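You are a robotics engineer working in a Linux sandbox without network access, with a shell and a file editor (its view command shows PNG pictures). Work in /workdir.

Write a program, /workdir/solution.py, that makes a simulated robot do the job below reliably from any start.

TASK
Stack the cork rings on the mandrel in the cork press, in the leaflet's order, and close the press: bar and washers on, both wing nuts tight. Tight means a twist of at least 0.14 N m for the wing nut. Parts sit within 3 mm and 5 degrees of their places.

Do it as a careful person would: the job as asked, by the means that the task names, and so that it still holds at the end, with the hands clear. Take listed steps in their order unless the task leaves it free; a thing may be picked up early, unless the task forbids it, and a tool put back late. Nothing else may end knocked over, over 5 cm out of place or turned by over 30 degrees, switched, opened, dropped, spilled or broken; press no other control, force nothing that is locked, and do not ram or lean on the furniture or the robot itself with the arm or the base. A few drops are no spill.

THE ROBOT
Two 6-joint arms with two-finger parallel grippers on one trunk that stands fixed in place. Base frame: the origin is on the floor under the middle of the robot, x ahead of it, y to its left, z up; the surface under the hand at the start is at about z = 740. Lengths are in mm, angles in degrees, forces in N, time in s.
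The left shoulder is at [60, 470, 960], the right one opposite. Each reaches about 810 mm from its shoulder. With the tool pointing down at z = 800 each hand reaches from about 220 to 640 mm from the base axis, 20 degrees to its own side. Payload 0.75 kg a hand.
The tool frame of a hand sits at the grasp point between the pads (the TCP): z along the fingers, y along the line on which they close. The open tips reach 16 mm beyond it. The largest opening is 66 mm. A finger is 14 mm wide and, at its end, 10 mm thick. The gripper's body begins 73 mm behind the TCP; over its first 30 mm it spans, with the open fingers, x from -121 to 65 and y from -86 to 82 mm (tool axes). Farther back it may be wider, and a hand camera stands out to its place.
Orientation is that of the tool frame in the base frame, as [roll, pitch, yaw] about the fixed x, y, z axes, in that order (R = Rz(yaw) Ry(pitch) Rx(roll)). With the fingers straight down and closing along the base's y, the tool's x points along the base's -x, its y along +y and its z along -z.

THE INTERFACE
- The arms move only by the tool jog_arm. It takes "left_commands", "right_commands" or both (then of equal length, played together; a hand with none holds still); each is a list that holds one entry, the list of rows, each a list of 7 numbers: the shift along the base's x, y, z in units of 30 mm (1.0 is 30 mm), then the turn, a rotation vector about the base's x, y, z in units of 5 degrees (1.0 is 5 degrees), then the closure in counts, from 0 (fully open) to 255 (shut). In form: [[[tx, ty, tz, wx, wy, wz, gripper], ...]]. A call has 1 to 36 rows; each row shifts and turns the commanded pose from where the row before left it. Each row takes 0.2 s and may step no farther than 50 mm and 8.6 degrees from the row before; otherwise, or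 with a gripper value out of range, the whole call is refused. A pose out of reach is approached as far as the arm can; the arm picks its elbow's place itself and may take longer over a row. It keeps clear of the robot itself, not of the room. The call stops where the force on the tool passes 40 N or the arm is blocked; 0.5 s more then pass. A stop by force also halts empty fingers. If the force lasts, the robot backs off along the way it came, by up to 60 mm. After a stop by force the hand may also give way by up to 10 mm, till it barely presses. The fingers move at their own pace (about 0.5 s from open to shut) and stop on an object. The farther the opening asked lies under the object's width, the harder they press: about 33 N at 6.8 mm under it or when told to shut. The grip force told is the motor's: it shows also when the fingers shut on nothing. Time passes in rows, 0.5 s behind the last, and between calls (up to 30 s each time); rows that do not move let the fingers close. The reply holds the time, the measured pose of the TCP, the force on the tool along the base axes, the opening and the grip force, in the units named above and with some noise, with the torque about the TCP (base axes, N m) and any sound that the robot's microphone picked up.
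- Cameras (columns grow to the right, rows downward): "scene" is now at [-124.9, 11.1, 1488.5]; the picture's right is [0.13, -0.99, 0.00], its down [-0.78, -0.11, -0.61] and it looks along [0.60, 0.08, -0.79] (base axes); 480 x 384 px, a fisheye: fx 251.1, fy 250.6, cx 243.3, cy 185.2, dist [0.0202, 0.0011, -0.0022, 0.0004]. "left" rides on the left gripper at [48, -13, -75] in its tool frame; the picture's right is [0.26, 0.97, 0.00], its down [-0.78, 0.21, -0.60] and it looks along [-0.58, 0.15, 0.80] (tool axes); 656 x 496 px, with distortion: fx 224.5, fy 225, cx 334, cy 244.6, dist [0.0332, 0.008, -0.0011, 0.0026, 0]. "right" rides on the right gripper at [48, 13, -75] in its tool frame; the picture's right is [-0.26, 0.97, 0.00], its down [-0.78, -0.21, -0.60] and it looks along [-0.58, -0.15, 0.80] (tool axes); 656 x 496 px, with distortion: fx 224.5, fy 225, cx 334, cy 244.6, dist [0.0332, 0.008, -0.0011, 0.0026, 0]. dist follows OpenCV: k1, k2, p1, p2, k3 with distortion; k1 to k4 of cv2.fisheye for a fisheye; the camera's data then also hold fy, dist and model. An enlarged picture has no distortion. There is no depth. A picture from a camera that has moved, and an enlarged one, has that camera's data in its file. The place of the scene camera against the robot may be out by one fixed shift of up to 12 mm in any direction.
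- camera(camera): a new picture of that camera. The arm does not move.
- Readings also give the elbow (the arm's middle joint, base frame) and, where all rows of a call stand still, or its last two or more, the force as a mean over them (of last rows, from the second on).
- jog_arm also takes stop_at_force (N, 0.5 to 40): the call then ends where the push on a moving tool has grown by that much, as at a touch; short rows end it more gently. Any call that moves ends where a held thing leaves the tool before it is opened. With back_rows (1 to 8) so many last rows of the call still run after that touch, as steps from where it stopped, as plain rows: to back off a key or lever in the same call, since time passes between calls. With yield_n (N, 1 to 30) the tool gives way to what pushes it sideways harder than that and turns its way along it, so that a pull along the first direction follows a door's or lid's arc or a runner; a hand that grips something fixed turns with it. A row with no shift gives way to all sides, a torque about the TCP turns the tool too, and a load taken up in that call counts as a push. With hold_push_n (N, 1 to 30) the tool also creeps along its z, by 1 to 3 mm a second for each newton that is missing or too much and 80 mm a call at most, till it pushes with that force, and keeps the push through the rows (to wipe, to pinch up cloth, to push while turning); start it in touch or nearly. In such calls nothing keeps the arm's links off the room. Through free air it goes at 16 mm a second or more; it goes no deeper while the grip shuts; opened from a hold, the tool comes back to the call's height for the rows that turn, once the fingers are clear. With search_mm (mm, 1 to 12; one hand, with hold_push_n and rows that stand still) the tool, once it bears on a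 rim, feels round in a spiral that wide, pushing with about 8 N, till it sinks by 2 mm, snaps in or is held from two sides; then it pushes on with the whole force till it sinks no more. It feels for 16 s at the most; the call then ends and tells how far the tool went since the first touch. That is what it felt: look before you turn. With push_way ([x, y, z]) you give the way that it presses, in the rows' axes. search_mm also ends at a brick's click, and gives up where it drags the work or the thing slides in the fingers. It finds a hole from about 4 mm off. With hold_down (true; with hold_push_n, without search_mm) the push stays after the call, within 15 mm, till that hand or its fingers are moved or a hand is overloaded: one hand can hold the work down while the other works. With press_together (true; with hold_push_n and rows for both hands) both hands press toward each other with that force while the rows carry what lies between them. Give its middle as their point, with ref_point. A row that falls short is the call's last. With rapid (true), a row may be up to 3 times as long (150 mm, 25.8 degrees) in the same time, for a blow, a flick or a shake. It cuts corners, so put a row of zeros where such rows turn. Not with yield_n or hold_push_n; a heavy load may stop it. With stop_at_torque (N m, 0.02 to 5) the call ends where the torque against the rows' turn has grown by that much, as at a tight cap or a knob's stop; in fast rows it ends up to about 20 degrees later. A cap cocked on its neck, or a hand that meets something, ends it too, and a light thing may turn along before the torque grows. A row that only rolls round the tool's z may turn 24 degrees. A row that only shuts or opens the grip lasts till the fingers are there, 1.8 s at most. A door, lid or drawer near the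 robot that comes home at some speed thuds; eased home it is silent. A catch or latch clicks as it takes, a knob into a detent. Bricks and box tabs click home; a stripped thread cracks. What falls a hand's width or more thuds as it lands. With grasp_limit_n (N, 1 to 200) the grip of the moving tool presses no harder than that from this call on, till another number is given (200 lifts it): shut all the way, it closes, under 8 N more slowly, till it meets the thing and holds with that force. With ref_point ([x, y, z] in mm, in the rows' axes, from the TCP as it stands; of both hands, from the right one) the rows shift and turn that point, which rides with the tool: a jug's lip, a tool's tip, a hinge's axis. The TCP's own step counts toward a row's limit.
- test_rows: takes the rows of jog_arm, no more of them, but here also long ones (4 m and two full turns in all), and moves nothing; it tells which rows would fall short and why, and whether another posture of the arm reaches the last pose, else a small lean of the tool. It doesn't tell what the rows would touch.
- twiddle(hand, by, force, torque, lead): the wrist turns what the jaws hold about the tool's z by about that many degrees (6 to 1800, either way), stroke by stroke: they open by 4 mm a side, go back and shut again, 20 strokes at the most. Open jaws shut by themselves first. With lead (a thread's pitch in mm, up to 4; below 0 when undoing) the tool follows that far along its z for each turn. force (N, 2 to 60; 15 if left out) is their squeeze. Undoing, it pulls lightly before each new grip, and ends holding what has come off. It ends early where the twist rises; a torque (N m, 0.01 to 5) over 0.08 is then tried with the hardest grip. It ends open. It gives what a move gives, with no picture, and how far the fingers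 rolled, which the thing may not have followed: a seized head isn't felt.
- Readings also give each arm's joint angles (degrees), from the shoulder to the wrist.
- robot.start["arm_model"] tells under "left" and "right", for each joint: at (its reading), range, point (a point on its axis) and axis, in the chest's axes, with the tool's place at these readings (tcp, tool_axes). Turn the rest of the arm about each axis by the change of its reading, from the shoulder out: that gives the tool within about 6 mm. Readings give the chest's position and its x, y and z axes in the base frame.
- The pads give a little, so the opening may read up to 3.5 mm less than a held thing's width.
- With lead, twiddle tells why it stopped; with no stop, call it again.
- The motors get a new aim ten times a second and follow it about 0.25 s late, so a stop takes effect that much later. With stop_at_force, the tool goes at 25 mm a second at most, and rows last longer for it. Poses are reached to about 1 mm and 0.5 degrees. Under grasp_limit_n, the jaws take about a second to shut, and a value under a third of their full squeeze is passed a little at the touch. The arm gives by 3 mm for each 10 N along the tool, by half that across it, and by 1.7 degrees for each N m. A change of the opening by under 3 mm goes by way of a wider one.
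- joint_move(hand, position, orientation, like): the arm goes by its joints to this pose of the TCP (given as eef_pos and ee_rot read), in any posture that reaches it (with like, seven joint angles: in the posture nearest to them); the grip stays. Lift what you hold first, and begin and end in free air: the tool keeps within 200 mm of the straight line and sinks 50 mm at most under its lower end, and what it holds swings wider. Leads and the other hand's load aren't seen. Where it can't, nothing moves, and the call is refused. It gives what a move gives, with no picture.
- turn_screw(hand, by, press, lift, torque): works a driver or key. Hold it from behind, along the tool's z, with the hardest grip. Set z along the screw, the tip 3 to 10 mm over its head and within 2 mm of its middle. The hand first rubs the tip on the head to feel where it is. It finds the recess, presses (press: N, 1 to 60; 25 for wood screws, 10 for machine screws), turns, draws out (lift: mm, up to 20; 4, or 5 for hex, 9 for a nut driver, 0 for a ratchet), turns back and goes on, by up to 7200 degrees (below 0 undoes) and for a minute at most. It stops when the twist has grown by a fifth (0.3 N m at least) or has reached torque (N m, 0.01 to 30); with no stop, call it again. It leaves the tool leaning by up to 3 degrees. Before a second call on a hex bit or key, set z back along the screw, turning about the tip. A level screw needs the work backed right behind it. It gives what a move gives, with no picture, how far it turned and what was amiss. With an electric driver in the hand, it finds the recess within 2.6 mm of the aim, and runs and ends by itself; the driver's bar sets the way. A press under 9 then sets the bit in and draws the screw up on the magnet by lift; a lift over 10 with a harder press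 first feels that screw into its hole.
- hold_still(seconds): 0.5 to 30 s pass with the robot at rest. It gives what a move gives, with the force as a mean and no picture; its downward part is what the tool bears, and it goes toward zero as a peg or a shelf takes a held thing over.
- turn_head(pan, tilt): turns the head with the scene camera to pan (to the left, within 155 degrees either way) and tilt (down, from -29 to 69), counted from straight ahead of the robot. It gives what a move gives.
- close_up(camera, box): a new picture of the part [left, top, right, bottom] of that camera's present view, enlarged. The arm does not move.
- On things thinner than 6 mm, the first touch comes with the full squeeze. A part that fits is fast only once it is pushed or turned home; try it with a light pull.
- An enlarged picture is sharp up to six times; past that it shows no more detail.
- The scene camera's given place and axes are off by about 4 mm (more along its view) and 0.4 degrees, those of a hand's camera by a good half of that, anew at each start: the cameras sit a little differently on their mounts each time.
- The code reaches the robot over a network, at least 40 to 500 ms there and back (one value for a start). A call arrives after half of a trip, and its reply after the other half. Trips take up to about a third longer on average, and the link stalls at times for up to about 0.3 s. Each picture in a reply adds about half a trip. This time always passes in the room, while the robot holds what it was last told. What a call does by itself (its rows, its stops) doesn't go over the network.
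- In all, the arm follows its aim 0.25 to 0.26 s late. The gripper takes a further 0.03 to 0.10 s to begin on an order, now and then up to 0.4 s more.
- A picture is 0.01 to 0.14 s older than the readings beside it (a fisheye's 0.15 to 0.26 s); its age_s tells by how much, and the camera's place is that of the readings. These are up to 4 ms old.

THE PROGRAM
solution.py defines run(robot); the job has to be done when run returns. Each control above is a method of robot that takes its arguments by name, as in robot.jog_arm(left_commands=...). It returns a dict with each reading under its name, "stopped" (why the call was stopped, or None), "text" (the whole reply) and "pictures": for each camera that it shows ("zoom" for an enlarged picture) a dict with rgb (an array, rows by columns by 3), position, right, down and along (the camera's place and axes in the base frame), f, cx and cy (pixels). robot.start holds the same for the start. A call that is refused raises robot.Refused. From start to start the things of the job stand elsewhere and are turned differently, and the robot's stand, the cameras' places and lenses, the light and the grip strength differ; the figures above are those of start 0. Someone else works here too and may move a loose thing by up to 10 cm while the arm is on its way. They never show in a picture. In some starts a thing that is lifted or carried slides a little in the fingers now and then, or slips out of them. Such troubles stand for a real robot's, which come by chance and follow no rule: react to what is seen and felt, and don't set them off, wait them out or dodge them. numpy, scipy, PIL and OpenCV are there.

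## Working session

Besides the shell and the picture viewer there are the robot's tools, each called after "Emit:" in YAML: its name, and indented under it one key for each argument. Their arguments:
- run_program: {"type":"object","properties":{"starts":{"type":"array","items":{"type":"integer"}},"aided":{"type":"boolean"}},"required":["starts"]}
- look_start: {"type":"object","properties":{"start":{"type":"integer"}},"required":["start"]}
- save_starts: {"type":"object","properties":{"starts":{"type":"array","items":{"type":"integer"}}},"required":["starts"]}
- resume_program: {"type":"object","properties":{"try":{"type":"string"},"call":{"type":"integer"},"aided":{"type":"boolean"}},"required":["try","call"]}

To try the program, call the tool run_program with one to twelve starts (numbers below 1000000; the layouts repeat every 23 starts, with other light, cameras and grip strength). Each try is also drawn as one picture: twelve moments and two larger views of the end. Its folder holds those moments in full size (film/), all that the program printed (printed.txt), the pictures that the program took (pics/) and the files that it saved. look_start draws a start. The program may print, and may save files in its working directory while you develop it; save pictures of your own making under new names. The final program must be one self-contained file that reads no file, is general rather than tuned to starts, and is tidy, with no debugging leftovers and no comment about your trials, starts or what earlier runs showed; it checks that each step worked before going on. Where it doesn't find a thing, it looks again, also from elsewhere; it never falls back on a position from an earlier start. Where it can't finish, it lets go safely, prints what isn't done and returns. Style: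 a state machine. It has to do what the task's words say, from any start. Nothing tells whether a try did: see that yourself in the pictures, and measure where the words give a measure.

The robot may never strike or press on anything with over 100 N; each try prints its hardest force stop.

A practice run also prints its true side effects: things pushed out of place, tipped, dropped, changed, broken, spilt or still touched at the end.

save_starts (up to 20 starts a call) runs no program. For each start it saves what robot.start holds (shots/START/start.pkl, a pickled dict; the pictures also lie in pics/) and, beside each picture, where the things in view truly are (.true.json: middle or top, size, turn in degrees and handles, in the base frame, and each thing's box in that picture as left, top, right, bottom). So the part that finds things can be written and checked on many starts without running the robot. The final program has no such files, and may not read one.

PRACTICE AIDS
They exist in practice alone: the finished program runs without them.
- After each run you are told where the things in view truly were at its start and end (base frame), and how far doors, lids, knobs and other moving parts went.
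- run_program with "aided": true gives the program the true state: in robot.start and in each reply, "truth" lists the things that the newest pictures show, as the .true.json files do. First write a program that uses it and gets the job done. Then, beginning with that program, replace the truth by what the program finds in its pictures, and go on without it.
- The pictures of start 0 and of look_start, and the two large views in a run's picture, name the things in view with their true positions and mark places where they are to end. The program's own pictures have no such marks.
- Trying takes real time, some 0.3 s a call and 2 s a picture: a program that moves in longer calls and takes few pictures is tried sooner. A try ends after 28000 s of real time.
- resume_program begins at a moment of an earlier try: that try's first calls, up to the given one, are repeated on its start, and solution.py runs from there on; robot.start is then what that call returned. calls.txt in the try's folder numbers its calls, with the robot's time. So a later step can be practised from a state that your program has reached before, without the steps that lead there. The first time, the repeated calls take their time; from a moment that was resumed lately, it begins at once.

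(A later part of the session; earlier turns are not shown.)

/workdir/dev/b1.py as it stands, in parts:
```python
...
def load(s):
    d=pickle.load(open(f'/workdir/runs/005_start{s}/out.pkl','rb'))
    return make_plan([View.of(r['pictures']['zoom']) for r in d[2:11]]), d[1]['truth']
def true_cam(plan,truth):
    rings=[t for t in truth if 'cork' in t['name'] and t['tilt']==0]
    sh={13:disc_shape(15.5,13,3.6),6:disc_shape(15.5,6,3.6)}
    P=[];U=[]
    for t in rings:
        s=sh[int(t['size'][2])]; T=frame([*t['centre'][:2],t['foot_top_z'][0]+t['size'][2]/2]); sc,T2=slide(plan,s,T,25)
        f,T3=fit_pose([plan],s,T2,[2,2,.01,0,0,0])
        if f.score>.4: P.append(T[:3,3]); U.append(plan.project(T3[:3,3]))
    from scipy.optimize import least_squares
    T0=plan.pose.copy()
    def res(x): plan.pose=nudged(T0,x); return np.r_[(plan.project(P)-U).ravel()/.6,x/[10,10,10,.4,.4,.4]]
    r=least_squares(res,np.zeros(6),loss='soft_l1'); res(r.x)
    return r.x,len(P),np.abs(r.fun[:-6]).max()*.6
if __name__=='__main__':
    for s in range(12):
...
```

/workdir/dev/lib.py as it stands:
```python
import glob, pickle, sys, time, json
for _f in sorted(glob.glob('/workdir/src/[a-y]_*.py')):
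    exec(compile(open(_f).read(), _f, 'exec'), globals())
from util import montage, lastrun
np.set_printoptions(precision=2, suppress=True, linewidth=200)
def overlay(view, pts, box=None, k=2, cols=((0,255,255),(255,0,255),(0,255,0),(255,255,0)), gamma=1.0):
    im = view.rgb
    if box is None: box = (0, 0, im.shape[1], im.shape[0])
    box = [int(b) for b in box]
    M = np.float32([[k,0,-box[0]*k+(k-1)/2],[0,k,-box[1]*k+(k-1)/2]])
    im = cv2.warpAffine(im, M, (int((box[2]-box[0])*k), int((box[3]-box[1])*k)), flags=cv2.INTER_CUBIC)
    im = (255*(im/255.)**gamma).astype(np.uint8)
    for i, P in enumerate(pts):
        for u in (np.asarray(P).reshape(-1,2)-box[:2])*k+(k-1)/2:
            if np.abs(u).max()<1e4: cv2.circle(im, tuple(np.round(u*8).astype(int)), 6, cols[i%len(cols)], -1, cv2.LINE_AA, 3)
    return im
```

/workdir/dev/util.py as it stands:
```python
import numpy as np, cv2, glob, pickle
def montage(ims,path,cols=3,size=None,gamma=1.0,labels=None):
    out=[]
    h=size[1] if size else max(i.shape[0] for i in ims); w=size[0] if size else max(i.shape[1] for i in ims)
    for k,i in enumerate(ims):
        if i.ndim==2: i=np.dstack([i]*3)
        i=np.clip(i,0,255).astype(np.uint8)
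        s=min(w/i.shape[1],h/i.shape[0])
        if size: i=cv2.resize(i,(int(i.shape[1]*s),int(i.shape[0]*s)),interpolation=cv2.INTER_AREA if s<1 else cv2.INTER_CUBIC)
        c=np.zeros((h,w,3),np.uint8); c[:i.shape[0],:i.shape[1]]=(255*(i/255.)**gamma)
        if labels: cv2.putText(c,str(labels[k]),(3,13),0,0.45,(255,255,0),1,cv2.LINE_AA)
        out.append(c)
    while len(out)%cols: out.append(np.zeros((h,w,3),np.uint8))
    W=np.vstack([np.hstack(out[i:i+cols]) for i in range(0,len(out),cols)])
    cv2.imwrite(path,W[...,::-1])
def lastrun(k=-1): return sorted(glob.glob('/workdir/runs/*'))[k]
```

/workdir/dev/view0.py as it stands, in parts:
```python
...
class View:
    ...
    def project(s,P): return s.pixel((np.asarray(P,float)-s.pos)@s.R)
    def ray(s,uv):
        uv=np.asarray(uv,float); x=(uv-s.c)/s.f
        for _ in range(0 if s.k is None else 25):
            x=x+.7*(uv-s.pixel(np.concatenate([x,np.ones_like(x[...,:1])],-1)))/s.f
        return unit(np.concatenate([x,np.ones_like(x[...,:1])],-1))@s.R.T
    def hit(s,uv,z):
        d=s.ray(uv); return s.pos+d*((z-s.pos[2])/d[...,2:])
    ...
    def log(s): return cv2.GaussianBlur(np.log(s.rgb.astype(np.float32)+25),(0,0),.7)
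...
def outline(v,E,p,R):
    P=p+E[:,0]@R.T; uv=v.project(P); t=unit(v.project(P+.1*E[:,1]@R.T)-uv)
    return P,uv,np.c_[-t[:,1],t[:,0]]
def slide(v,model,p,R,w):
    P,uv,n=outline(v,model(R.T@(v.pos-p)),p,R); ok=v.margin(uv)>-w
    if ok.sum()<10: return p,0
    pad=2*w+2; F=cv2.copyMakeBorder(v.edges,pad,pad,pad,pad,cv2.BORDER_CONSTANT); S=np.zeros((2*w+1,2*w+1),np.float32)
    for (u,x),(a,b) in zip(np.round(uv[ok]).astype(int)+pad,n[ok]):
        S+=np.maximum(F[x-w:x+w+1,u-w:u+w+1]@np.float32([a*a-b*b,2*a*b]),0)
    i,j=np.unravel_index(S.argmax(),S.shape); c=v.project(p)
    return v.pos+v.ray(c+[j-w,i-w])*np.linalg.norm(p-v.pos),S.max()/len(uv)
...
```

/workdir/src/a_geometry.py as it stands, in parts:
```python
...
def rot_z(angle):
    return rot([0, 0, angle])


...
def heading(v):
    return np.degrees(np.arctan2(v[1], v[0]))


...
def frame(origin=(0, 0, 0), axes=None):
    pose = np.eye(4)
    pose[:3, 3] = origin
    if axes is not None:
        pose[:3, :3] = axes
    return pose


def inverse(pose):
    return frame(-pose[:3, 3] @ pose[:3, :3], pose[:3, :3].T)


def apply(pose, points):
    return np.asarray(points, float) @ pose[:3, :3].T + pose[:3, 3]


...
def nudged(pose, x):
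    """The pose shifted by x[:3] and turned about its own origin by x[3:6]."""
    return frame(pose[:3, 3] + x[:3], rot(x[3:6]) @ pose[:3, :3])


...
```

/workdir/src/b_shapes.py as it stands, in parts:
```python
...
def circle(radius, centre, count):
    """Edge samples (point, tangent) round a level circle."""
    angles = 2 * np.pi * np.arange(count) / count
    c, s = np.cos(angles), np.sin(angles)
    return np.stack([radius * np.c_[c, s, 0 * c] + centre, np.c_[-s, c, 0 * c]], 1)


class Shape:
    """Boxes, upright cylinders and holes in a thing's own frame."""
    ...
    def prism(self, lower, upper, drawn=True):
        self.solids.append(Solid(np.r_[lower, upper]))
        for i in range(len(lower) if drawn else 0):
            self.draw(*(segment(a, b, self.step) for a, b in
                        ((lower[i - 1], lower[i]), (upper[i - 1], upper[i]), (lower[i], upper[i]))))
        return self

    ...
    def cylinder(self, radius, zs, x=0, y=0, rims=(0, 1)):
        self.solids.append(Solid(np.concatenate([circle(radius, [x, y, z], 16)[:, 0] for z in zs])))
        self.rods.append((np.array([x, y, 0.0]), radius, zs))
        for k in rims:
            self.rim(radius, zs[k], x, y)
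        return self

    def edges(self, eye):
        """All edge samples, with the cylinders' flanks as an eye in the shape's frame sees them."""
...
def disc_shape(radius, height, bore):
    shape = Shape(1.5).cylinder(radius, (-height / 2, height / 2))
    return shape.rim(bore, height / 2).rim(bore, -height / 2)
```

View /workdir/pics/a.png

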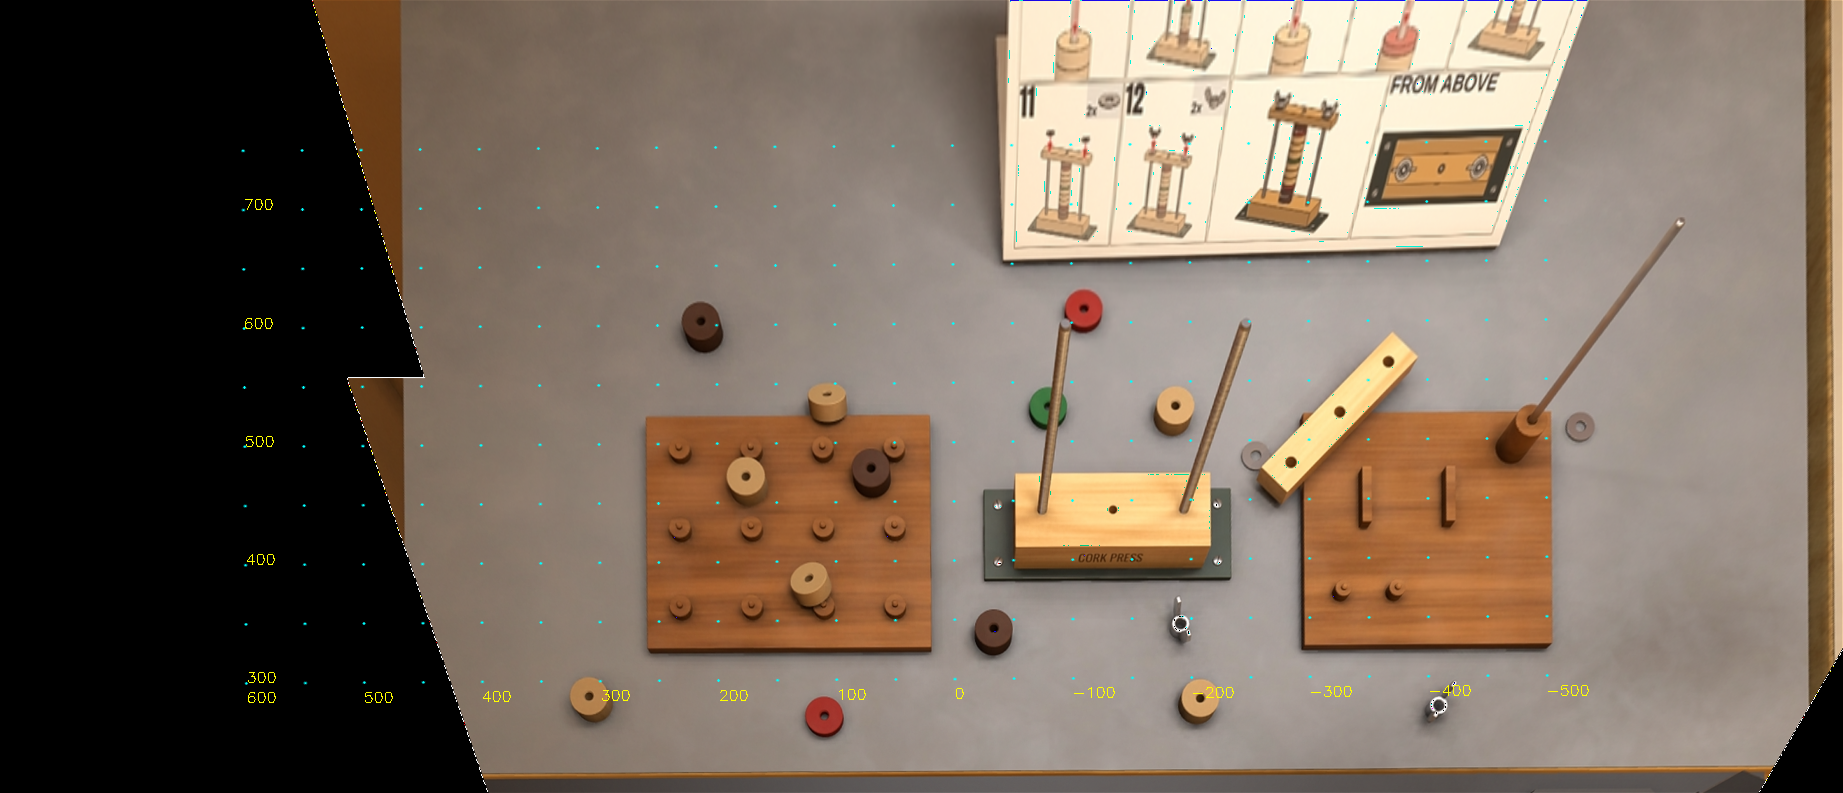

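```bash
cd /workdir/dev; cat > b2.py <<'E'
from b1 import *
from scipy.optimize import least_squares
D=dict(pl=38,pw=105,ph=4,bl=30,bw=80,bh=30,sy=58.5,sr=4,sh=188,hr=3.6,scx=24,scy=93,scr=3.5,
 rl=100,rw=120,rh=8,gx=66.7,gy=60,gr=9,gh=13,
 ql=100,qw=105,qh=8,ix0=2,ix1=48,iy0=55,iy1=-15,iw=4,ih=16,nx=-54,ny0=75,ny1=29,nr=7.5,nh=14,mx=68,my=-70,mr=12,mh=38)
def shapes(D):
    g=type('G',(),D)
    P=Shape(4).box((-g.pl,g.pl),(-g.pw,g.pw),(0,g.ph)).box((-g.bl,g.bl),(-g.bw,g.bw),(g.ph,g.bh)).rim(g.hr,g.bh)
    for s in(-1,1):
        P.cylinder(g.sr,(g.bh,g.sh-1.5),0,s*g.sy,rims=(0,)).rim(3.1,g.sh,0,s*g.sy)
        for t in(-1,1): P.rim(g.scr,g.ph+.5,t*g.scx,s*g.scy)
    R=Shape(4).box((-g.rl,g.rl),(-g.rw,g.rw),(0,g.rh))
    for i in(-1,0,1):
        for j in(-1.5,-.5,.5,1.5): R.cylinder(g.gr,(g.rh,g.gh),i*g.gx,j*g.gy)
    Q=Shape(4).box((-g.ql,g.ql),(-g.qw,g.qw),(0,g.qh)).cylinder(g.mr,(g.qh,g.mh),g.mx,g.my).cylinder(3,(g.mh,184),g.mx,g.my,rims=(1,))
    for y in(g.iy0,g.iy1): Q.box((g.ix0,g.ix1),(y-g.iw,y+g.iw),(g.qh,g.ih))
    for y in(g.ny0,g.ny1): Q.cylinder(g.nr,(g.qh,g.nh),g.nx,y)
    return P,R,Q
def tints(plan):
    L=np.log(cv2.resize(plan.rgb,None,fx=1/3,fy=1/3,interpolation=cv2.INTER_AREA)+4)
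    F=np.dstack([L[...,0]-L[...,1],L[...,1]-L[...,2],L[...,1]])
    c=F[120:280,150:700].reshape(-1,3); c=c[c[:,2]>2.5]; w=c[:,0]+c[:,1]
    return F-np.median(c[(w<np.quantile(w,.5))],0)
def patches(mask,size,k=3):
    mask=cv2.resize(mask.astype(np.float32),None,fx=.5,fy=.5,interpolation=cv2.INTER_AREA); px=PLAN_PIXEL*6
    n=int(np.hypot(*size)/2/px)+6; a=-np.arange(-n,n+1)*px; X,Y=np.meshgrid(a,a,indexing='ij'); best=np.full(mask.shape,-9.); yaws=np.zeros(mask.shape)
    for yaw in range(-90,90,3):
        c,s=np.cos(np.radians(yaw)),np.sin(np.radians(yaw)); d=np.maximum(abs(c*X+s*Y)-size[0]/2,abs(c*Y-s*X)-size[1]/2)
        i,o=d<0,(d>3)&(d<15); r=cv2.filter2D(mask,-1,(i/i.sum()-.7*o/o.sum()).astype(np.float32),borderType=cv2.BORDER_CONSTANT)
        yaws[r>best]=yaw; best=np.maximum(best,r)
    out=[]
    for _ in range(k):
        i,j=np.unravel_index(best.argmax(),best.shape); out.append((best[i,j],np.array([j,i])*6+2.5,yaws[i,j])); cv2.circle(best,(int(j),int(i)),10,-9,-1)
    return out
if __name__=='__main__':
  S=shapes(D); out=[]
  for s in range(12):
    plan,truth=load(s); true_cam(plan,truth); F=tints(plan)
    like=lambda c,sg=(.1,.12,.3):np.exp(-.5*(((F-c)/sg)**2).sum(2))>.25
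    row=[]
    for sh,mask,size,z in zip(S,(like((.17,.39,.4)),like((.38,.48,-.29)),like((.38,.48,-.29))),((66,160),(200,240),(200,210)),(767,748,748)):
        c=[]
        for sc,uv,yaw in patches(mask,size):
            for turn in((0,) if sh is S[0] else (0,90) if sh is S[1] else (0,90,180,270)):
                T=frame([*plan.hit(uv,z)[:2],740],rot_z(yaw+turn)); _,T=slide(plan,sh,T,15); f,T=fit_pose([plan],sh,T,[5,5,0,0,0,3],(8,5,3,2)); c.append((f.score,sc,T))
        c.sort(key=lambda e:-e[0]); T=c[0][2]; row.append(T); print('%.2f/%.2f (%.2f) %s %.1f'%(c[0][0],c[1][0],c[0][1],T[:2,3].round(),heading(T[:3,0])),end=' | ')
    print(); out.append((plan.pose,row))
  pickle.dump(out,open('fix.pkl','wb'))
E
time python3 b2.py
```

```text
0.55/0.28 (0.81) [477.  20.] -0.1 | 0.47/0.22 (0.62) [472. 292.] -0.3 | 0.57/0.34 (0.92) [ 437. -207.] -4.0 | 
0.55/0.29 (0.75) [424.  20.] 0.0 | 0.47/0.29 (0.79) [424. 291.] -0.0 | 0.52/0.35 (0.90) [ 384. -262.] 6.7 | 
0.32/0.14 (0.15) [477.  19.] 8.9 | 0.39/0.26 (0.82) [475. 290.] -0.0 | 0.56/0.33 (0.82) [ 467. -237.] 0.9 | 
0.58/0.29 (0.85) [427. -31.] 0.1 | 0.45/0.35 (0.80) [427. 240.] 0.0 | 0.63/0.39 (0.94) [ 441. -295.] 3.4 | 
0.56/0.25 (0.85) [525. -30.] -0.1 | 0.38/0.24 (0.84) [525. 240.] 0.1 | 0.34/0.30 (0.93) [ 549. -311.] 0.9 | 
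0.55/0.29 (0.81) [478. -80.] 0.2 | 0.38/0.26 (0.67) [474. 212.] -2.0 | 0.59/0.37 (0.92) [ 412. -335.] 8.8 | 
0.56/0.29 (0.86) [ 426. -131.] -0.1 | 0.41/0.24 (0.83) [426. 140.] 0.2 | 0.48/0.34 (0.89) [ 423. -400.] 0.1 | 
0.60/0.31 (0.78) [374. -30.] -0.0 | 0.32/0.28 (0.57) [348. 258.] 1.1 | 0.54/0.38 (0.90) [ 358. -288.] -2.2 | 
0.57/0.33 (0.86) [427.  70.] 0.0 | 0.35/0.29 (0.72) [434. 335.] -3.3 | 0.54/0.29 (0.91) [ 393. -216.] -14.9 | 
0.55/0.28 (0.79) [476.  20.] 0.2 | 0.42/0.30 (0.75) [494. 296.] 0.1 | 0.60/0.39 (0.84) [ 471. -300.] 2.4 | 
0.62/0.31 (0.84) [426. -30.] -0.0 | 0.47/0.28 (0.75) [426. 241.] -0.2 | 0.55/0.36 (0.85) [ 428. -288.] 0.1 | 
0.52/0.26 (0.81) [476. 220.] -0.0 | 0.28/0.28 (0.80) [467. -49.] 0.6 | 0.59/0.33 (0.91) [466. -64.] 0.5 | 
real	1m20.781s
user	1m19.026s
sys	0m5.946s
```

```bash
cd /workdir/dev; cat > b3.py <<'E'
from b2 import *
fx=pickle.load(open('fix.pkl','rb')); S=shapes(D); I=[]
for s in (2,11):
    plan,truth=load(s); plan.pose=fx[s][0]; print(np.round(tints(plan)[::60,::100,2],1))
    I.append(overlay(plan,[plan.outline(sh,T)[1] for sh,T in zip(S,fx[s][1])],(0,250,2400,1133),.6))
montage(I,'../pics/a.png',1)
E
python3 b3.py
```

```text
[[-3.9 -0.8 -0.4  0.   0.2  0.2 -0.2 -0.1  0.1]
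 [-3.9 -0.8 -0.3  0.2  0.2 -0.2 -0.  -0.   0.2]
 [-3.9 -1.1 -0.3 -0.1 -0.  -0.   0.   0.  -3.9]
 [-3.9 -0.8 -0.2 -0.5 -0.7  0.1 -0.3 -0.   0.2]
 [-3.9 -0.8 -0.2 -0.5 -0.8 -0.4 -0.4  0.  -3.9]
 [-3.9 -0.8 -0.2 -0.1 -0.   0.   0.   0.  -3.9]
 [-3.9 -3.9 -1.1 -1.4 -1.3 -1.3 -1.1 -0.9 -3.9]]
[[-0.6 -0.5 -0.4 -0.2 -0.3 -0.2 -0.2 -3.5 -3.5]
 [-0.6 -0.4 -0.3  0.4  0.5 -0.1 -0.1 -3.5 -3.5]
 [-0.6 -0.3 -0.2 -0.1  0.1  0.  -0.1 -3.5 -3.5]
 [-0.5 -0.3 -0.6 -0.2  0.1 -0.1 -0.2 -3.5 -3.5]
 [-0.5 -0.3 -0.8  0.   0.  -0.3 -0.  -3.5 -3.5]
 [-0.6 -0.2 -0.1 -0.   0.  -0.  -2.  -3.5 -3.5]
 [-0.9 -1.4 -1.5 -1.5 -1.5 -1.4 -3.5 -3.5 -3.5]]
```

View /workdir/pics/a.png

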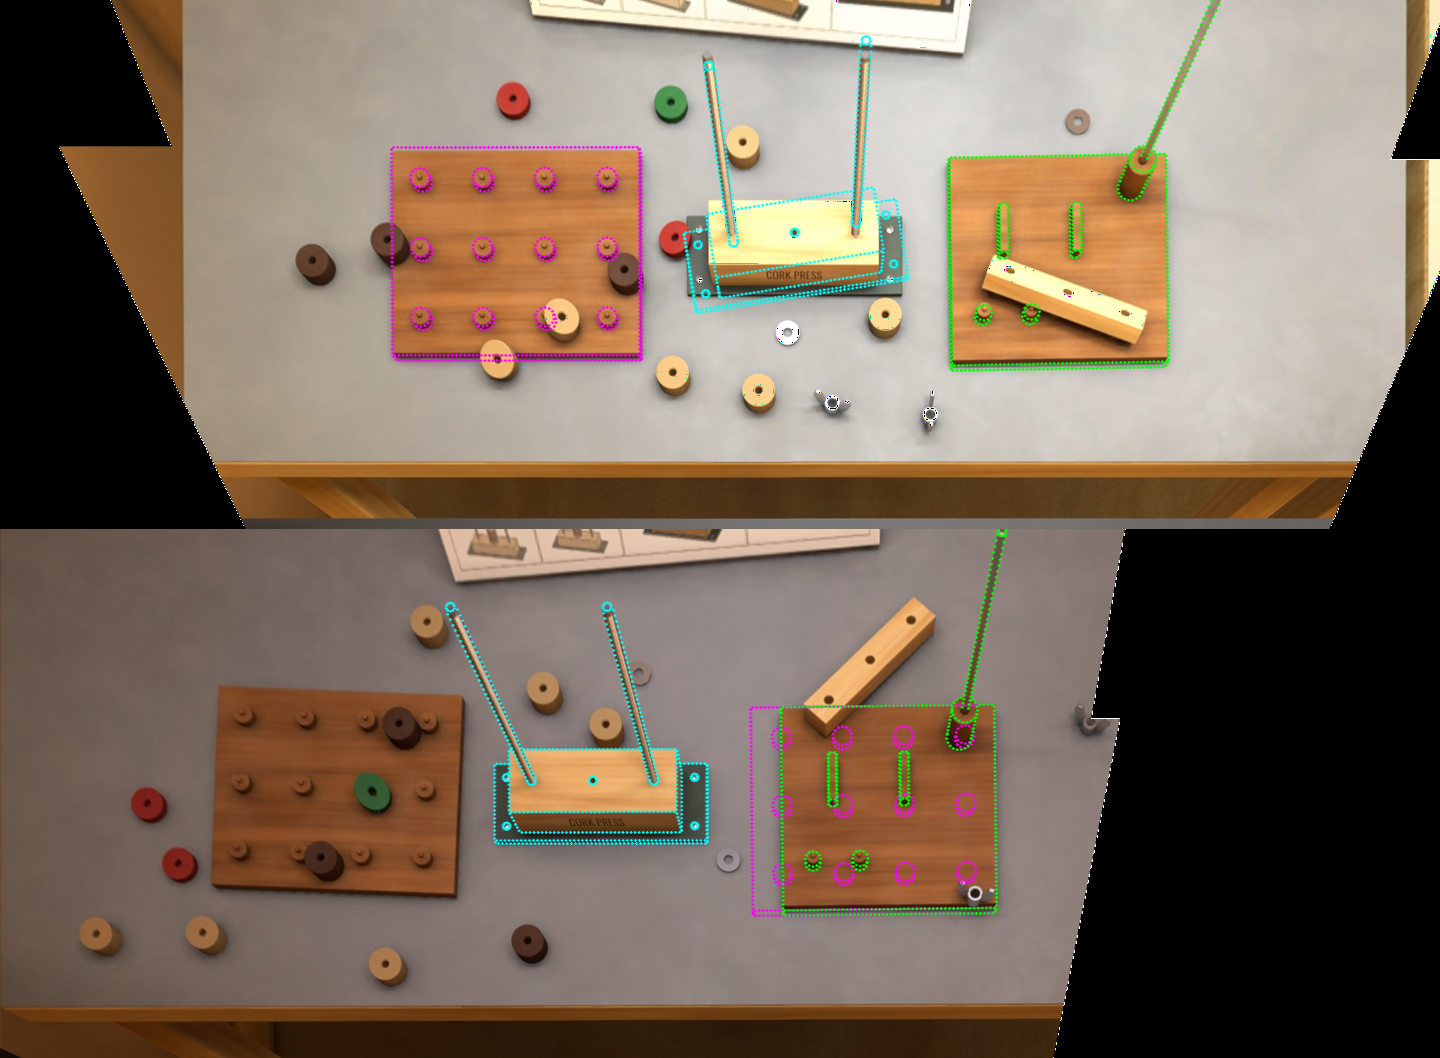

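```bash
cd /workdir/dev; cat > b4.py <<'E'
from b2 import *
fx=pickle.load(open('fix.pkl','rb')); L=[0,1,3,4,5,6,8,9,10]
plans=[]; rings=[]; sh={13:disc_shape(15.5,13,3.6),6:disc_shape(15.5,6,3.6)}
for s in L:
    plan,truth=load(s); plan.pose=fx[s][0]; plans.append(plan); P=[];U=[]
    for t in truth:
        if 'cork' in t['name'] and t['tilt']==0:
            T=frame([*t['centre'][:2],t['foot_top_z'][0]+t['size'][2]/2]); f,T3=fit_pose([plan],sh[int(t['size'][2])],T,[2,2,.01,0,0,0])
            if f.score>.4: P.append(T[:3,3]); U.append(plan.project(T3[:3,3]))
    rings.append((np.array(P),np.array(U))); plan.tone
keys=list(D); n=len(keys); d0=np.array([D[k] for k in keys],float); x=np.zeros(n+15*len(L))
def edges_of(dv,eyes,fixed=None):
    import src_dummy
def poses(i,y): return nudged(fx[L[i]][0],y[:6]),[nudged(T,[y[6+3*j],y[7+3*j],0,0,0,y[8+3*j]]) for j,T in enumerate(fx[L[i]][1])]
import lib
# fixed sample counts: differentiate numerically through nearest sample on perturbed shape
def residual(S,i,y,obs):
    cam,Ts=poses(i,y); p=plans[i]; p.pose=cam; out=[]
    for s,T,(idx,goal,nrm,w,cnt) in zip(S,Ts,obs):
        E=s.edges(apply(inverse(T),p.eye))
        if len(E)!=cnt: return None
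        out.append(((p.project(apply(T,E[idx,0]))-goal)*nrm).sum(1))
    return np.concatenate(out+[(p.project(rings[i][0])-rings[i][1]).ravel()*3])
for width in (5,4,3,3,2,2,1.5):
    dv=d0+x[:n]; S=shapes(dict(zip(keys,dv))); SP=[]
    for k in range(n):
        SP.append([(e,shapes(dict(zip(keys,dv+e*np.eye(n)[k])))) for e in(.01,-.01)])
    H=np.eye(len(x))*1e-2; g=-1e-2*x; sc=[]
    for i,p in enumerate(plans):
        y=x[n+15*i:n+15*i+15]; cam,Ts=poses(i,y); p.pose=cam; obs=[]
        for s,T in zip(S,Ts):
            pts,px,nr=p.outline(s,T); E=s.edges(apply(inverse(T),p.eye)); idx=np.array([np.abs(E[:,0]-q).sum(1).argmin() for q in pts])
            o,w=p.nearest_edges(px,nr,width); obs.append((idx,px+o[:,None]*nr,nr,w,len(E))); sc.append(np.mean(w*np.exp(-(o/.8)**2)))
        r=residual(S,i,y,obs); W=np.r_[np.concatenate([o[3] for o in obs]),np.ones(rings[i][0].size//3*2)]; m=len(r)-len(rings[i][0])*2
        W[:m]/=(1+(r[:m]/(.5*width))**2)**2
        J=np.zeros((len(r),len(x)))
        for k in range(n):
            for e,s2 in SP[k]:
                r2=residual(s2,i,y,obs)
                if r2 is not None: J[:,k]=(r2-r)/e; break
        for k in range(15):
            r2=residual(S,i,y+.001*np.eye(15)[k],obs)
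            if r2 is not None: J[:,n+15*i+k]=(r2-r)/.001
        H+=J.T@(J*W[:,None]); g-=J.T@(W*r)
    x+=np.linalg.solve(H,g); print(width,np.reshape(sc,(-1,3)).mean(0))
print({k:round(float(v),2) for k,v in zip(keys,d0+x[:n])}); print(x[n:].reshape(-1,15)[:,:6])
print(np.array([[*poses(i,x[n+15*i:])[1][0][:2,3],heading(poses(i,x[n+15*i:])[1][0][:3,0])] for i in range(len(L))]))
S=shapes(dict(zip(keys,d0+x[:n]))); i=2; p=plans[i]; p.pose,Ts=poses(i,x[n+15*i:]); c=p.project(Ts[0][:3,3]); c2=p.project(Ts[2][:3,3])
pts=[p.outline(s,T)[1] for s,T in zip(S,Ts)]
cv2.imwrite('../pics/a.png',overlay(p,pts,(c[0]-350,c[1]-380,c2[0]+250,c[1]+170),1.8,gamma=.8)[...,::-1])
E
time python3 b4.py
```

```text
5 [0.56 0.4  0.52]
4 [0.72 0.45 0.6 ]
3 [0.75 0.47 0.63]
3 [0.79 0.49 0.65]
2 [0.8  0.5  0.66]
2 [0.8  0.51 0.67]
1.5 [0.8  0.53 0.68]
{'pl': 38.63, 'pw': 105.59, 'ph': 2.71, 'bl': 30.17, 'bw': 80.4, 'bh': 28.39, 'sy': 58.26, 'sr': 3.94, 'sh': 184.96, 'hr': 3.11, 'scx': 24.07, 'scy': 93.41, 'scr': 3.38, 'rl': 99.46, 'rw': 120.27, 'rh': 6.66, 'gx': 66.28, 'gy': 60.21, 'gr': 8.8, 'gh': 11.38, 'ql': 100.24, 'qw': 105.42, 'qh': 5.95, 'ix0': 2.79, 'ix1': 49.06, 'iy0': 55.04, 'iy1': -15.43, 'iw': 3.88, 'ih': 13.18, 'nx': -52.58, 'ny0': 75.06, 'ny1': 29.39, 'nr': 7.0, 'nh': 9.83, 'mx': 69.08, 'my': -70.8, 'mr': 12.91, 'mh': 33.25}
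[[-0.97  1.29 -1.11 -0.06 -0.09 -0.04]
 [ 0.96  1.6   3.17 -0.11  0.15 -0.04]
 [-0.23 -0.57 -0.62  0.05 -0.03  0.  ]
 [-0.87  2.44  1.68 -0.14  0.01 -0.08]
 [ 0.14 -1.04 -0.24  0.06  0.    0.03]
 [ 0.35  3.6  -0.22 -0.19  0.02 -0.1 ]
 [-0.97  0.06 -1.01  0.   -0.09  0.  ]
 [-0.48  0.   -0.48  0.   -0.03 -0.  ]
 [-0.2   1.22  1.47 -0.08  0.04 -0.03]]
[[ 477.81   19.82   -0.05]
 [ 425.66   19.82   -0.03]
 [ 428.21  -30.52    0.08]
 [ 527.1   -30.37   -0.05]
 [ 478.53  -79.94    0.09]
 [ 427.17 -130.48   -0.07]
 [ 427.68   70.21    0.1 ]
 [ 477.05   19.8     0.15]
 [ 427.47  -30.07   -0.09]]/workdir/dev/lib.py:12: RuntimeWarning: invalid value encountered in power
  im = (255*(im/255.)**gamma).astype(np.uint8)
/workdir/dev/lib.py:12: RuntimeWarning: invalid value encountered in cast
  im = (255*(im/255.)**gamma).astype(np.uint8)

real	0m51.467s
user	0m59.489s
sys	0m3.633s
```

View /workdir/pics/a.png

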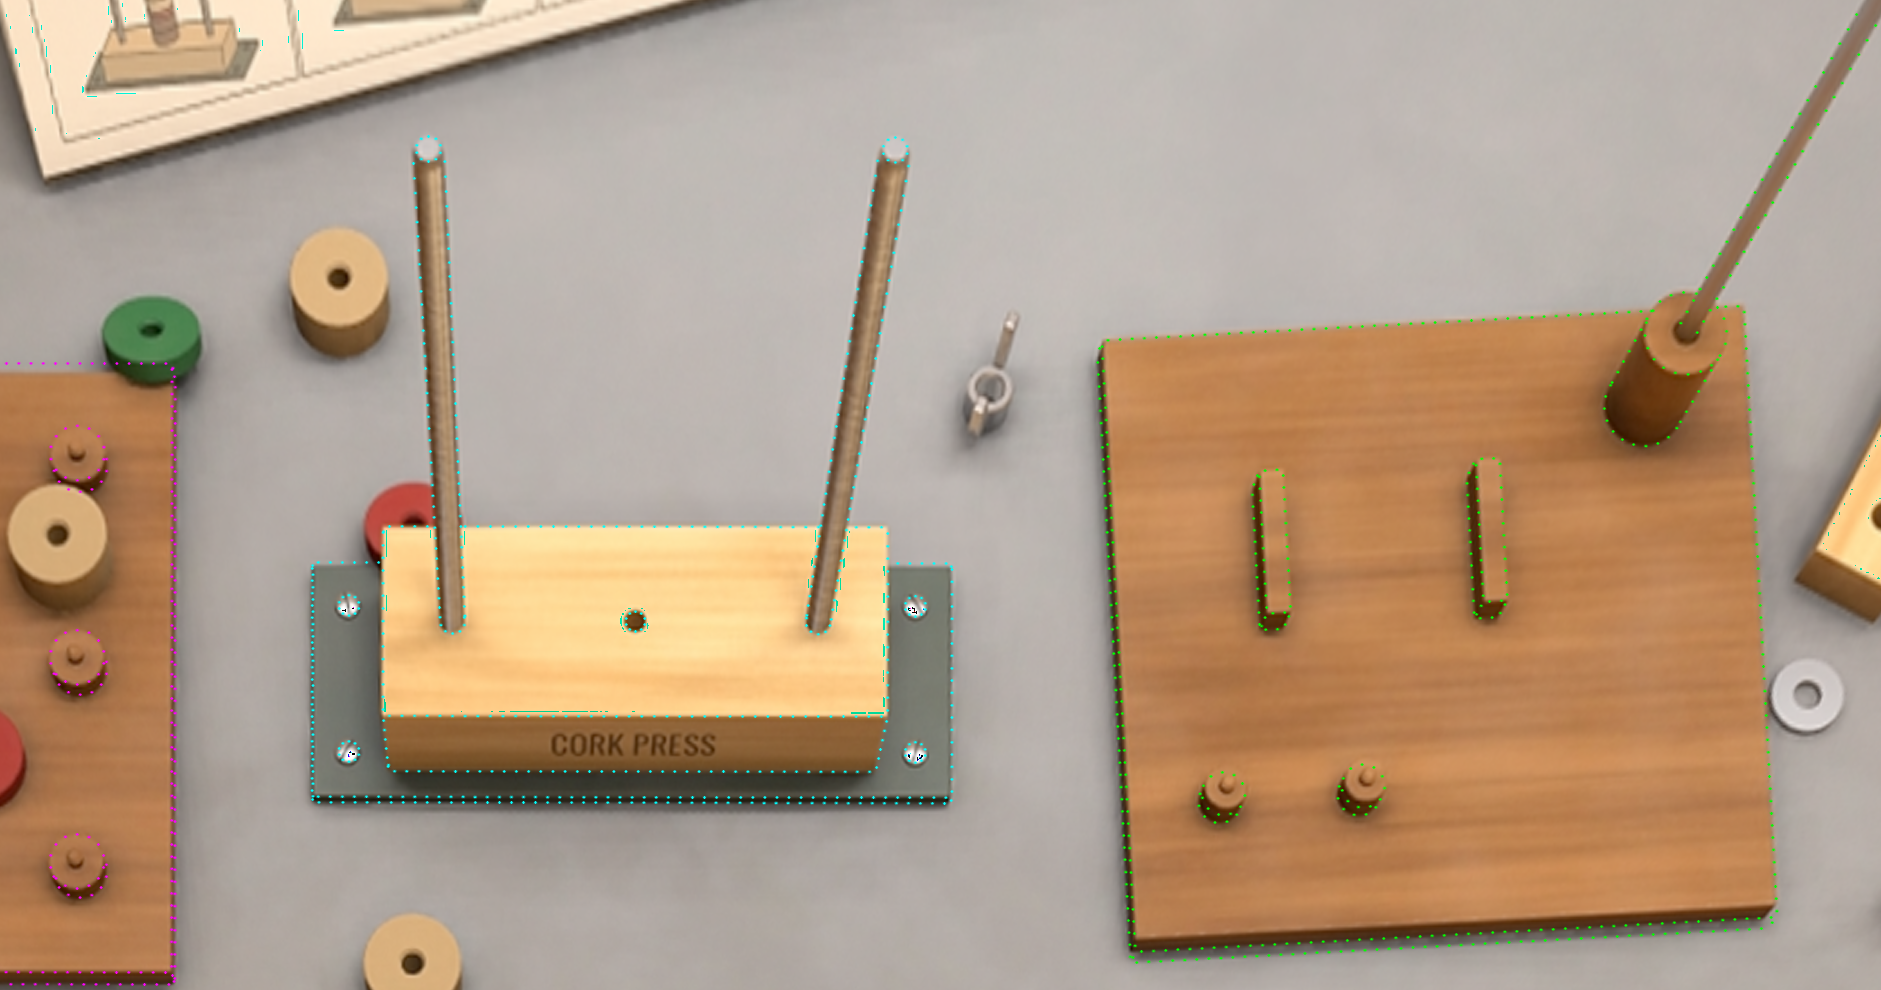

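```bash
cd /workdir/dev; sed -i 's/im = (255\*(im\/255.)\*\*gamma)/im = (255*(np.clip(im,0,255)\/255.)**gamma)/' lib.py
python3 - <<'E'
import re
s=open('b2.py').read()
a=s.index('D=dict('); b=s.index('def shapes')
s=s[:a]+'''D=dict(pl=38,pw=105,ph=4,bl=30,bw=80,bh=30,sy=58,sr=4,sh=186,hr=3.2,scx=24,scy=93,scr=3.4,
 rl=98,rw=120,rh=8,gx=66,gy=60,gr=8.8,gh=13,
 ql=98,qw=105,qh=8,ix0=1,ix1=47,iy0=55,iy1=-15,iw=4,ih=15.5,nx=-54,ny0=75,ny1=29.3,nr=7,nh=12.5,mx=67,my=-70.5,mr=13,mh=35)
'''+s[b:]
open('b2.py','w').write(s)
s=open('b4.py').read()
s=s.replace("    x+=np.linalg.solve","    for k in ('qh','rh'): H[keys.index(k),keys.index(k)]+=1e6\n    x+=np.linalg.solve").replace("(5,4,3,3,2,2,1.5)","(4,3,3,2,2,2,1.5,1.5)").replace("(c[0]-350,c[1]-380,c2[0]+250,c[1]+170),1.8","(c[0]-450,c[1]-160,c2[0]+220,c[1]+200),1.5")
open('b4.py','w').write(s)
E
python3 b2.py | cut -c1-150 | head -3; python3 b4.py
cat > b5.py <<'E'
from lib import *
from scipy.optimize import least_squares
d=pickle.load(open('/workdir/runs/009_start4/out.pkl','rb'))
def nut(g):
    R,Hh,B,t,r1,z1,r2,z2,r3,r4,z0,z5=g; s=Shape(1).cylinder(R,(0,Hh)).rim(B,Hh)
    for k in(-1,1):
        pr=[(6.6,z0),(r1,z1),(r2,z2),(r3,19),(r4,19),(6.6,z5)]
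        s.prism(*[np.array([(k*r,y,z) for r,z in pr]) for y in(-t,t)])
    return s
def bar(g):
    L,W,Hh,sy,r0,r1=g; s=Shape(2).box((-W,W),(-L,L),(0,Hh)).rim(r0,Hh)
    for k in(-1,1): s.rim(r1,Hh,0,k*sy)
    return s
def fitdims(make,g0,sig,views,poses,widths):
    g=np.array(g0,float); n=len(g)
    for w in widths:
        s=make(g); H=np.diag(np.r_[1/np.array(sig,float)**2,np.tile([.01]*3+[.04]*3,len(views))]); b=np.zeros(len(H)); b[:n]=-(g-g0)/np.array(sig,float)**2; sc=[]
        for i,(v,T) in enumerate(zip(views,poses)):
            eye=apply(inverse(T),v.eye); pts,px,nr=v.outline(s,T); E=s.edges(eye); idx=np.array([np.abs(E[:,0]-q).sum(1).argmin() for q in pts]); o,wt=v.nearest_edges(px,nr,w); sc.append(np.mean(wt*np.exp(-(o/.8)**2)))
            J=np.zeros((len(o),len(H)))
            for k in range(n):
                for e in(.003,-.003):
                    E2=make(g+e*np.eye(n)[k]).edges(eye)
                    if len(E2)==len(E): J[:,k]=((v.project(apply(T,E2[idx,0]))-px)*nr).sum(1)/e; break
            for k in range(6): J[:,n+6*i+k]=((v.project(apply(nudged(T,.01*np.eye(6)[k]),pts))-px)*nr).sum(1)/.01
            wt=wt/(1+(o/(.5*w))**2)**2; H+=J.T@(J*wt[:,None]); b+=J.T@(wt*o)
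        x=np.linalg.solve(H,b); g+=x[:n]; poses=[nudged(T,x[n+6*i:]) for i,T in enumerate(poses)]
    print(g,np.round(sc,2)); return g,poses
I=[]
g0=[7,8,4.5,1.6,13,5,19,14,17,12.5,1,8]; V=[View.of(d[k]['zoom']) for k in(0,1,2)]; Ps=[]
for v,c in zip(V,((325,235),(322,250),(337,243))):
    best=max((fit_pose([v],nut(g0),slide(v,nut(g0),frame(v.eye+v.ray(c)*dd,rot_z(y)),12)[1],[5,5,5,4,4,5],(8,5,3,2)) for y in range(150,185,6) for dd in(145,152,159)),key=lambda e:e[0].score); Ps.append(best[1])
g,Ps=fitdims(nut,g0,[.01,2,1,1,2,2,.01,2,2,2,2,2],V,Ps,(5,5,4,4,3,3,2,2,2))
for v,T in zip(V,Ps): c=v.project(T[:3,3]); I.append(overlay(v,[v.outline(nut(g),T)[1]],(c[0]-115,c[1]-85,c[0]+115,c[1]+115),2.3,gamma=.8))
g0=[78,15,14,58,4.3,4.5]; V=[View.of(d[k]['zoom']) for k in(12,13)]; Ps=[]
for v,c in zip(V,((310,238),(327,234))):
    best=max((fit_pose([v],bar(g0),slide(v,bar(g0),frame(v.eye+v.ray(c)*dd-14*UP,rot_z(y)),12)[1],[5,5,5,4,4,5],(12,8,5,3,2)) for y in range(24,45,3) for dd in(160,167,174,181)),key=lambda e:e[0].score); Ps.append(best[1])
fitdims(bar,g0,[.01,.01,2,2,1,1],V,Ps,(5,5,4,4,3,3,2,2,2))
for k,c,g0,sg in((3,(305,223),[11.5,2,4.4],[.01,1,1]),(4,(308,228),[15.5,13,3.5],[.01,1,1]),(5,(300,240),[15.5,13,3.5],[.01,1,1]),(3,(467,313),[15.5,6,3.5],[.01,1,1])):
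    v=View.of(d[k]['zoom']); mk=lambda g:disc_shape(*g)
    best=max((fit_pose([v],mk(g0),slide(v,mk(g0),frame(v.eye+v.ray(c)*dd),12)[1],[5,5,5,4,4,0],(12,8,5,3,2)) for dd in(130,140,150,160)),key=lambda e:e[0].score)
    fitdims(mk,g0,sg,[v],[best[1]],(4,3,3,2,2))
montage(I,'../pics/b.png',3)
E
python3 b5.py
```

```text
0.60/0.28 (0.81) [476.  20.] -0.0 | 0.60/0.19 (0.62) [474. 291.] -0.3 | 0.60/0.29 (0.92) [ 438. -207.] -3.9 | 
0.69/0.27 (0.75) [425.  20.] -0.0 | 0.58/0.28 (0.79) [426. 291.] -0.1 | 0.54/0.34 (0.90) [ 385. -262.] 6.8 | 
0.28/0.14 (0.15) [474.  19.] 8.0 | 0.49/0.26 (0.82) [475. 290.] 0.0 | 0.54/0.32 (0.82) [ 469. -236.] 0.9 | 
4 [0.65 0.57 0.59]
3 [0.79 0.64 0.7 ]
3 [0.81 0.66 0.73]
2 [0.81 0.67 0.73]
2 [0.81 0.67 0.73]
2 [0.81 0.67 0.73]
1.5 [0.82 0.68 0.73]
1.5 [0.82 0.68 0.73]
{'pl': 38.73, 'pw': 105.59, 'ph': 2.71, 'bl': 30.2, 'bw': 80.42, 'bh': 28.32, 'sy': 58.28, 'sr': 3.95, 'sh': 184.88, 'hr': 3.11, 'scx': 24.07, 'scy': 93.46, 'scr': 3.45, 'rl': 97.45, 'rw': 119.89, 'rh': 8.0, 'gx': 66.03, 'gy': 60.06, 'gr': 8.59, 'gh': 13.34, 'ql': 97.73, 'qw': 104.86, 'qh': 8.0, 'ix0': 0.69, 'ix1': 46.84, 'iy0': 54.89, 'iy1': -15.3, 'iw': 3.87, 'ih': 15.15, 'nx': -54.73, 'ny0': 75.07, 'ny1': 29.89, 'nr': 6.63, 'nh': 15.13, 'mx': 66.83, 'my': -70.5, 'mr': 12.87, 'mh': 35.02}
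[[-2.03  1.09 -1.94 -0.04 -0.17 -0.04]
 [ 0.14  1.47  2.36 -0.1   0.08 -0.04]
 [-0.07 -0.31 -0.85  0.04 -0.03 -0.  ]
 [-0.58  2.73  2.62 -0.16  0.06 -0.09]
 [ 1.14 -1.61  0.1   0.09  0.06  0.05]
 [ 0.64  3.63 -0.07 -0.19  0.03 -0.1 ]
 [-0.83  0.08 -0.72 -0.   -0.07 -0.  ]
 [-0.91  0.52 -0.73 -0.02 -0.06 -0.02]
 [-0.37  1.21  1.48 -0.08  0.03 -0.03]]
[[ 477.76   19.78   -0.07]
 [ 426.83   19.85   -0.02]
 [ 428.32  -30.42    0.08]
 [ 527.24  -30.46   -0.04]
 [ 478.67  -79.93    0.09]
 [ 427.32 -130.49   -0.07]
 [ 427.79   70.19    0.11]
 [ 477.14   19.86    0.15]
 [ 427.54  -30.1    -0.09]]
[ 7.    8.61  4.71  1.57 14.76  6.42 19.   14.7  17.   12.3   1.72  8.7 ] [0.47 0.55 0.45]
[78.   15.   13.24 57.95  4.59  4.7 ] [0.89 0.93]
[11.5   1.85  4.37] [0.84]
[15.5  11.36  3.38] [0.82]
[15.5  12.18  3.55] [0.74]
[15.5   5.01  3.34] [0.86]
```

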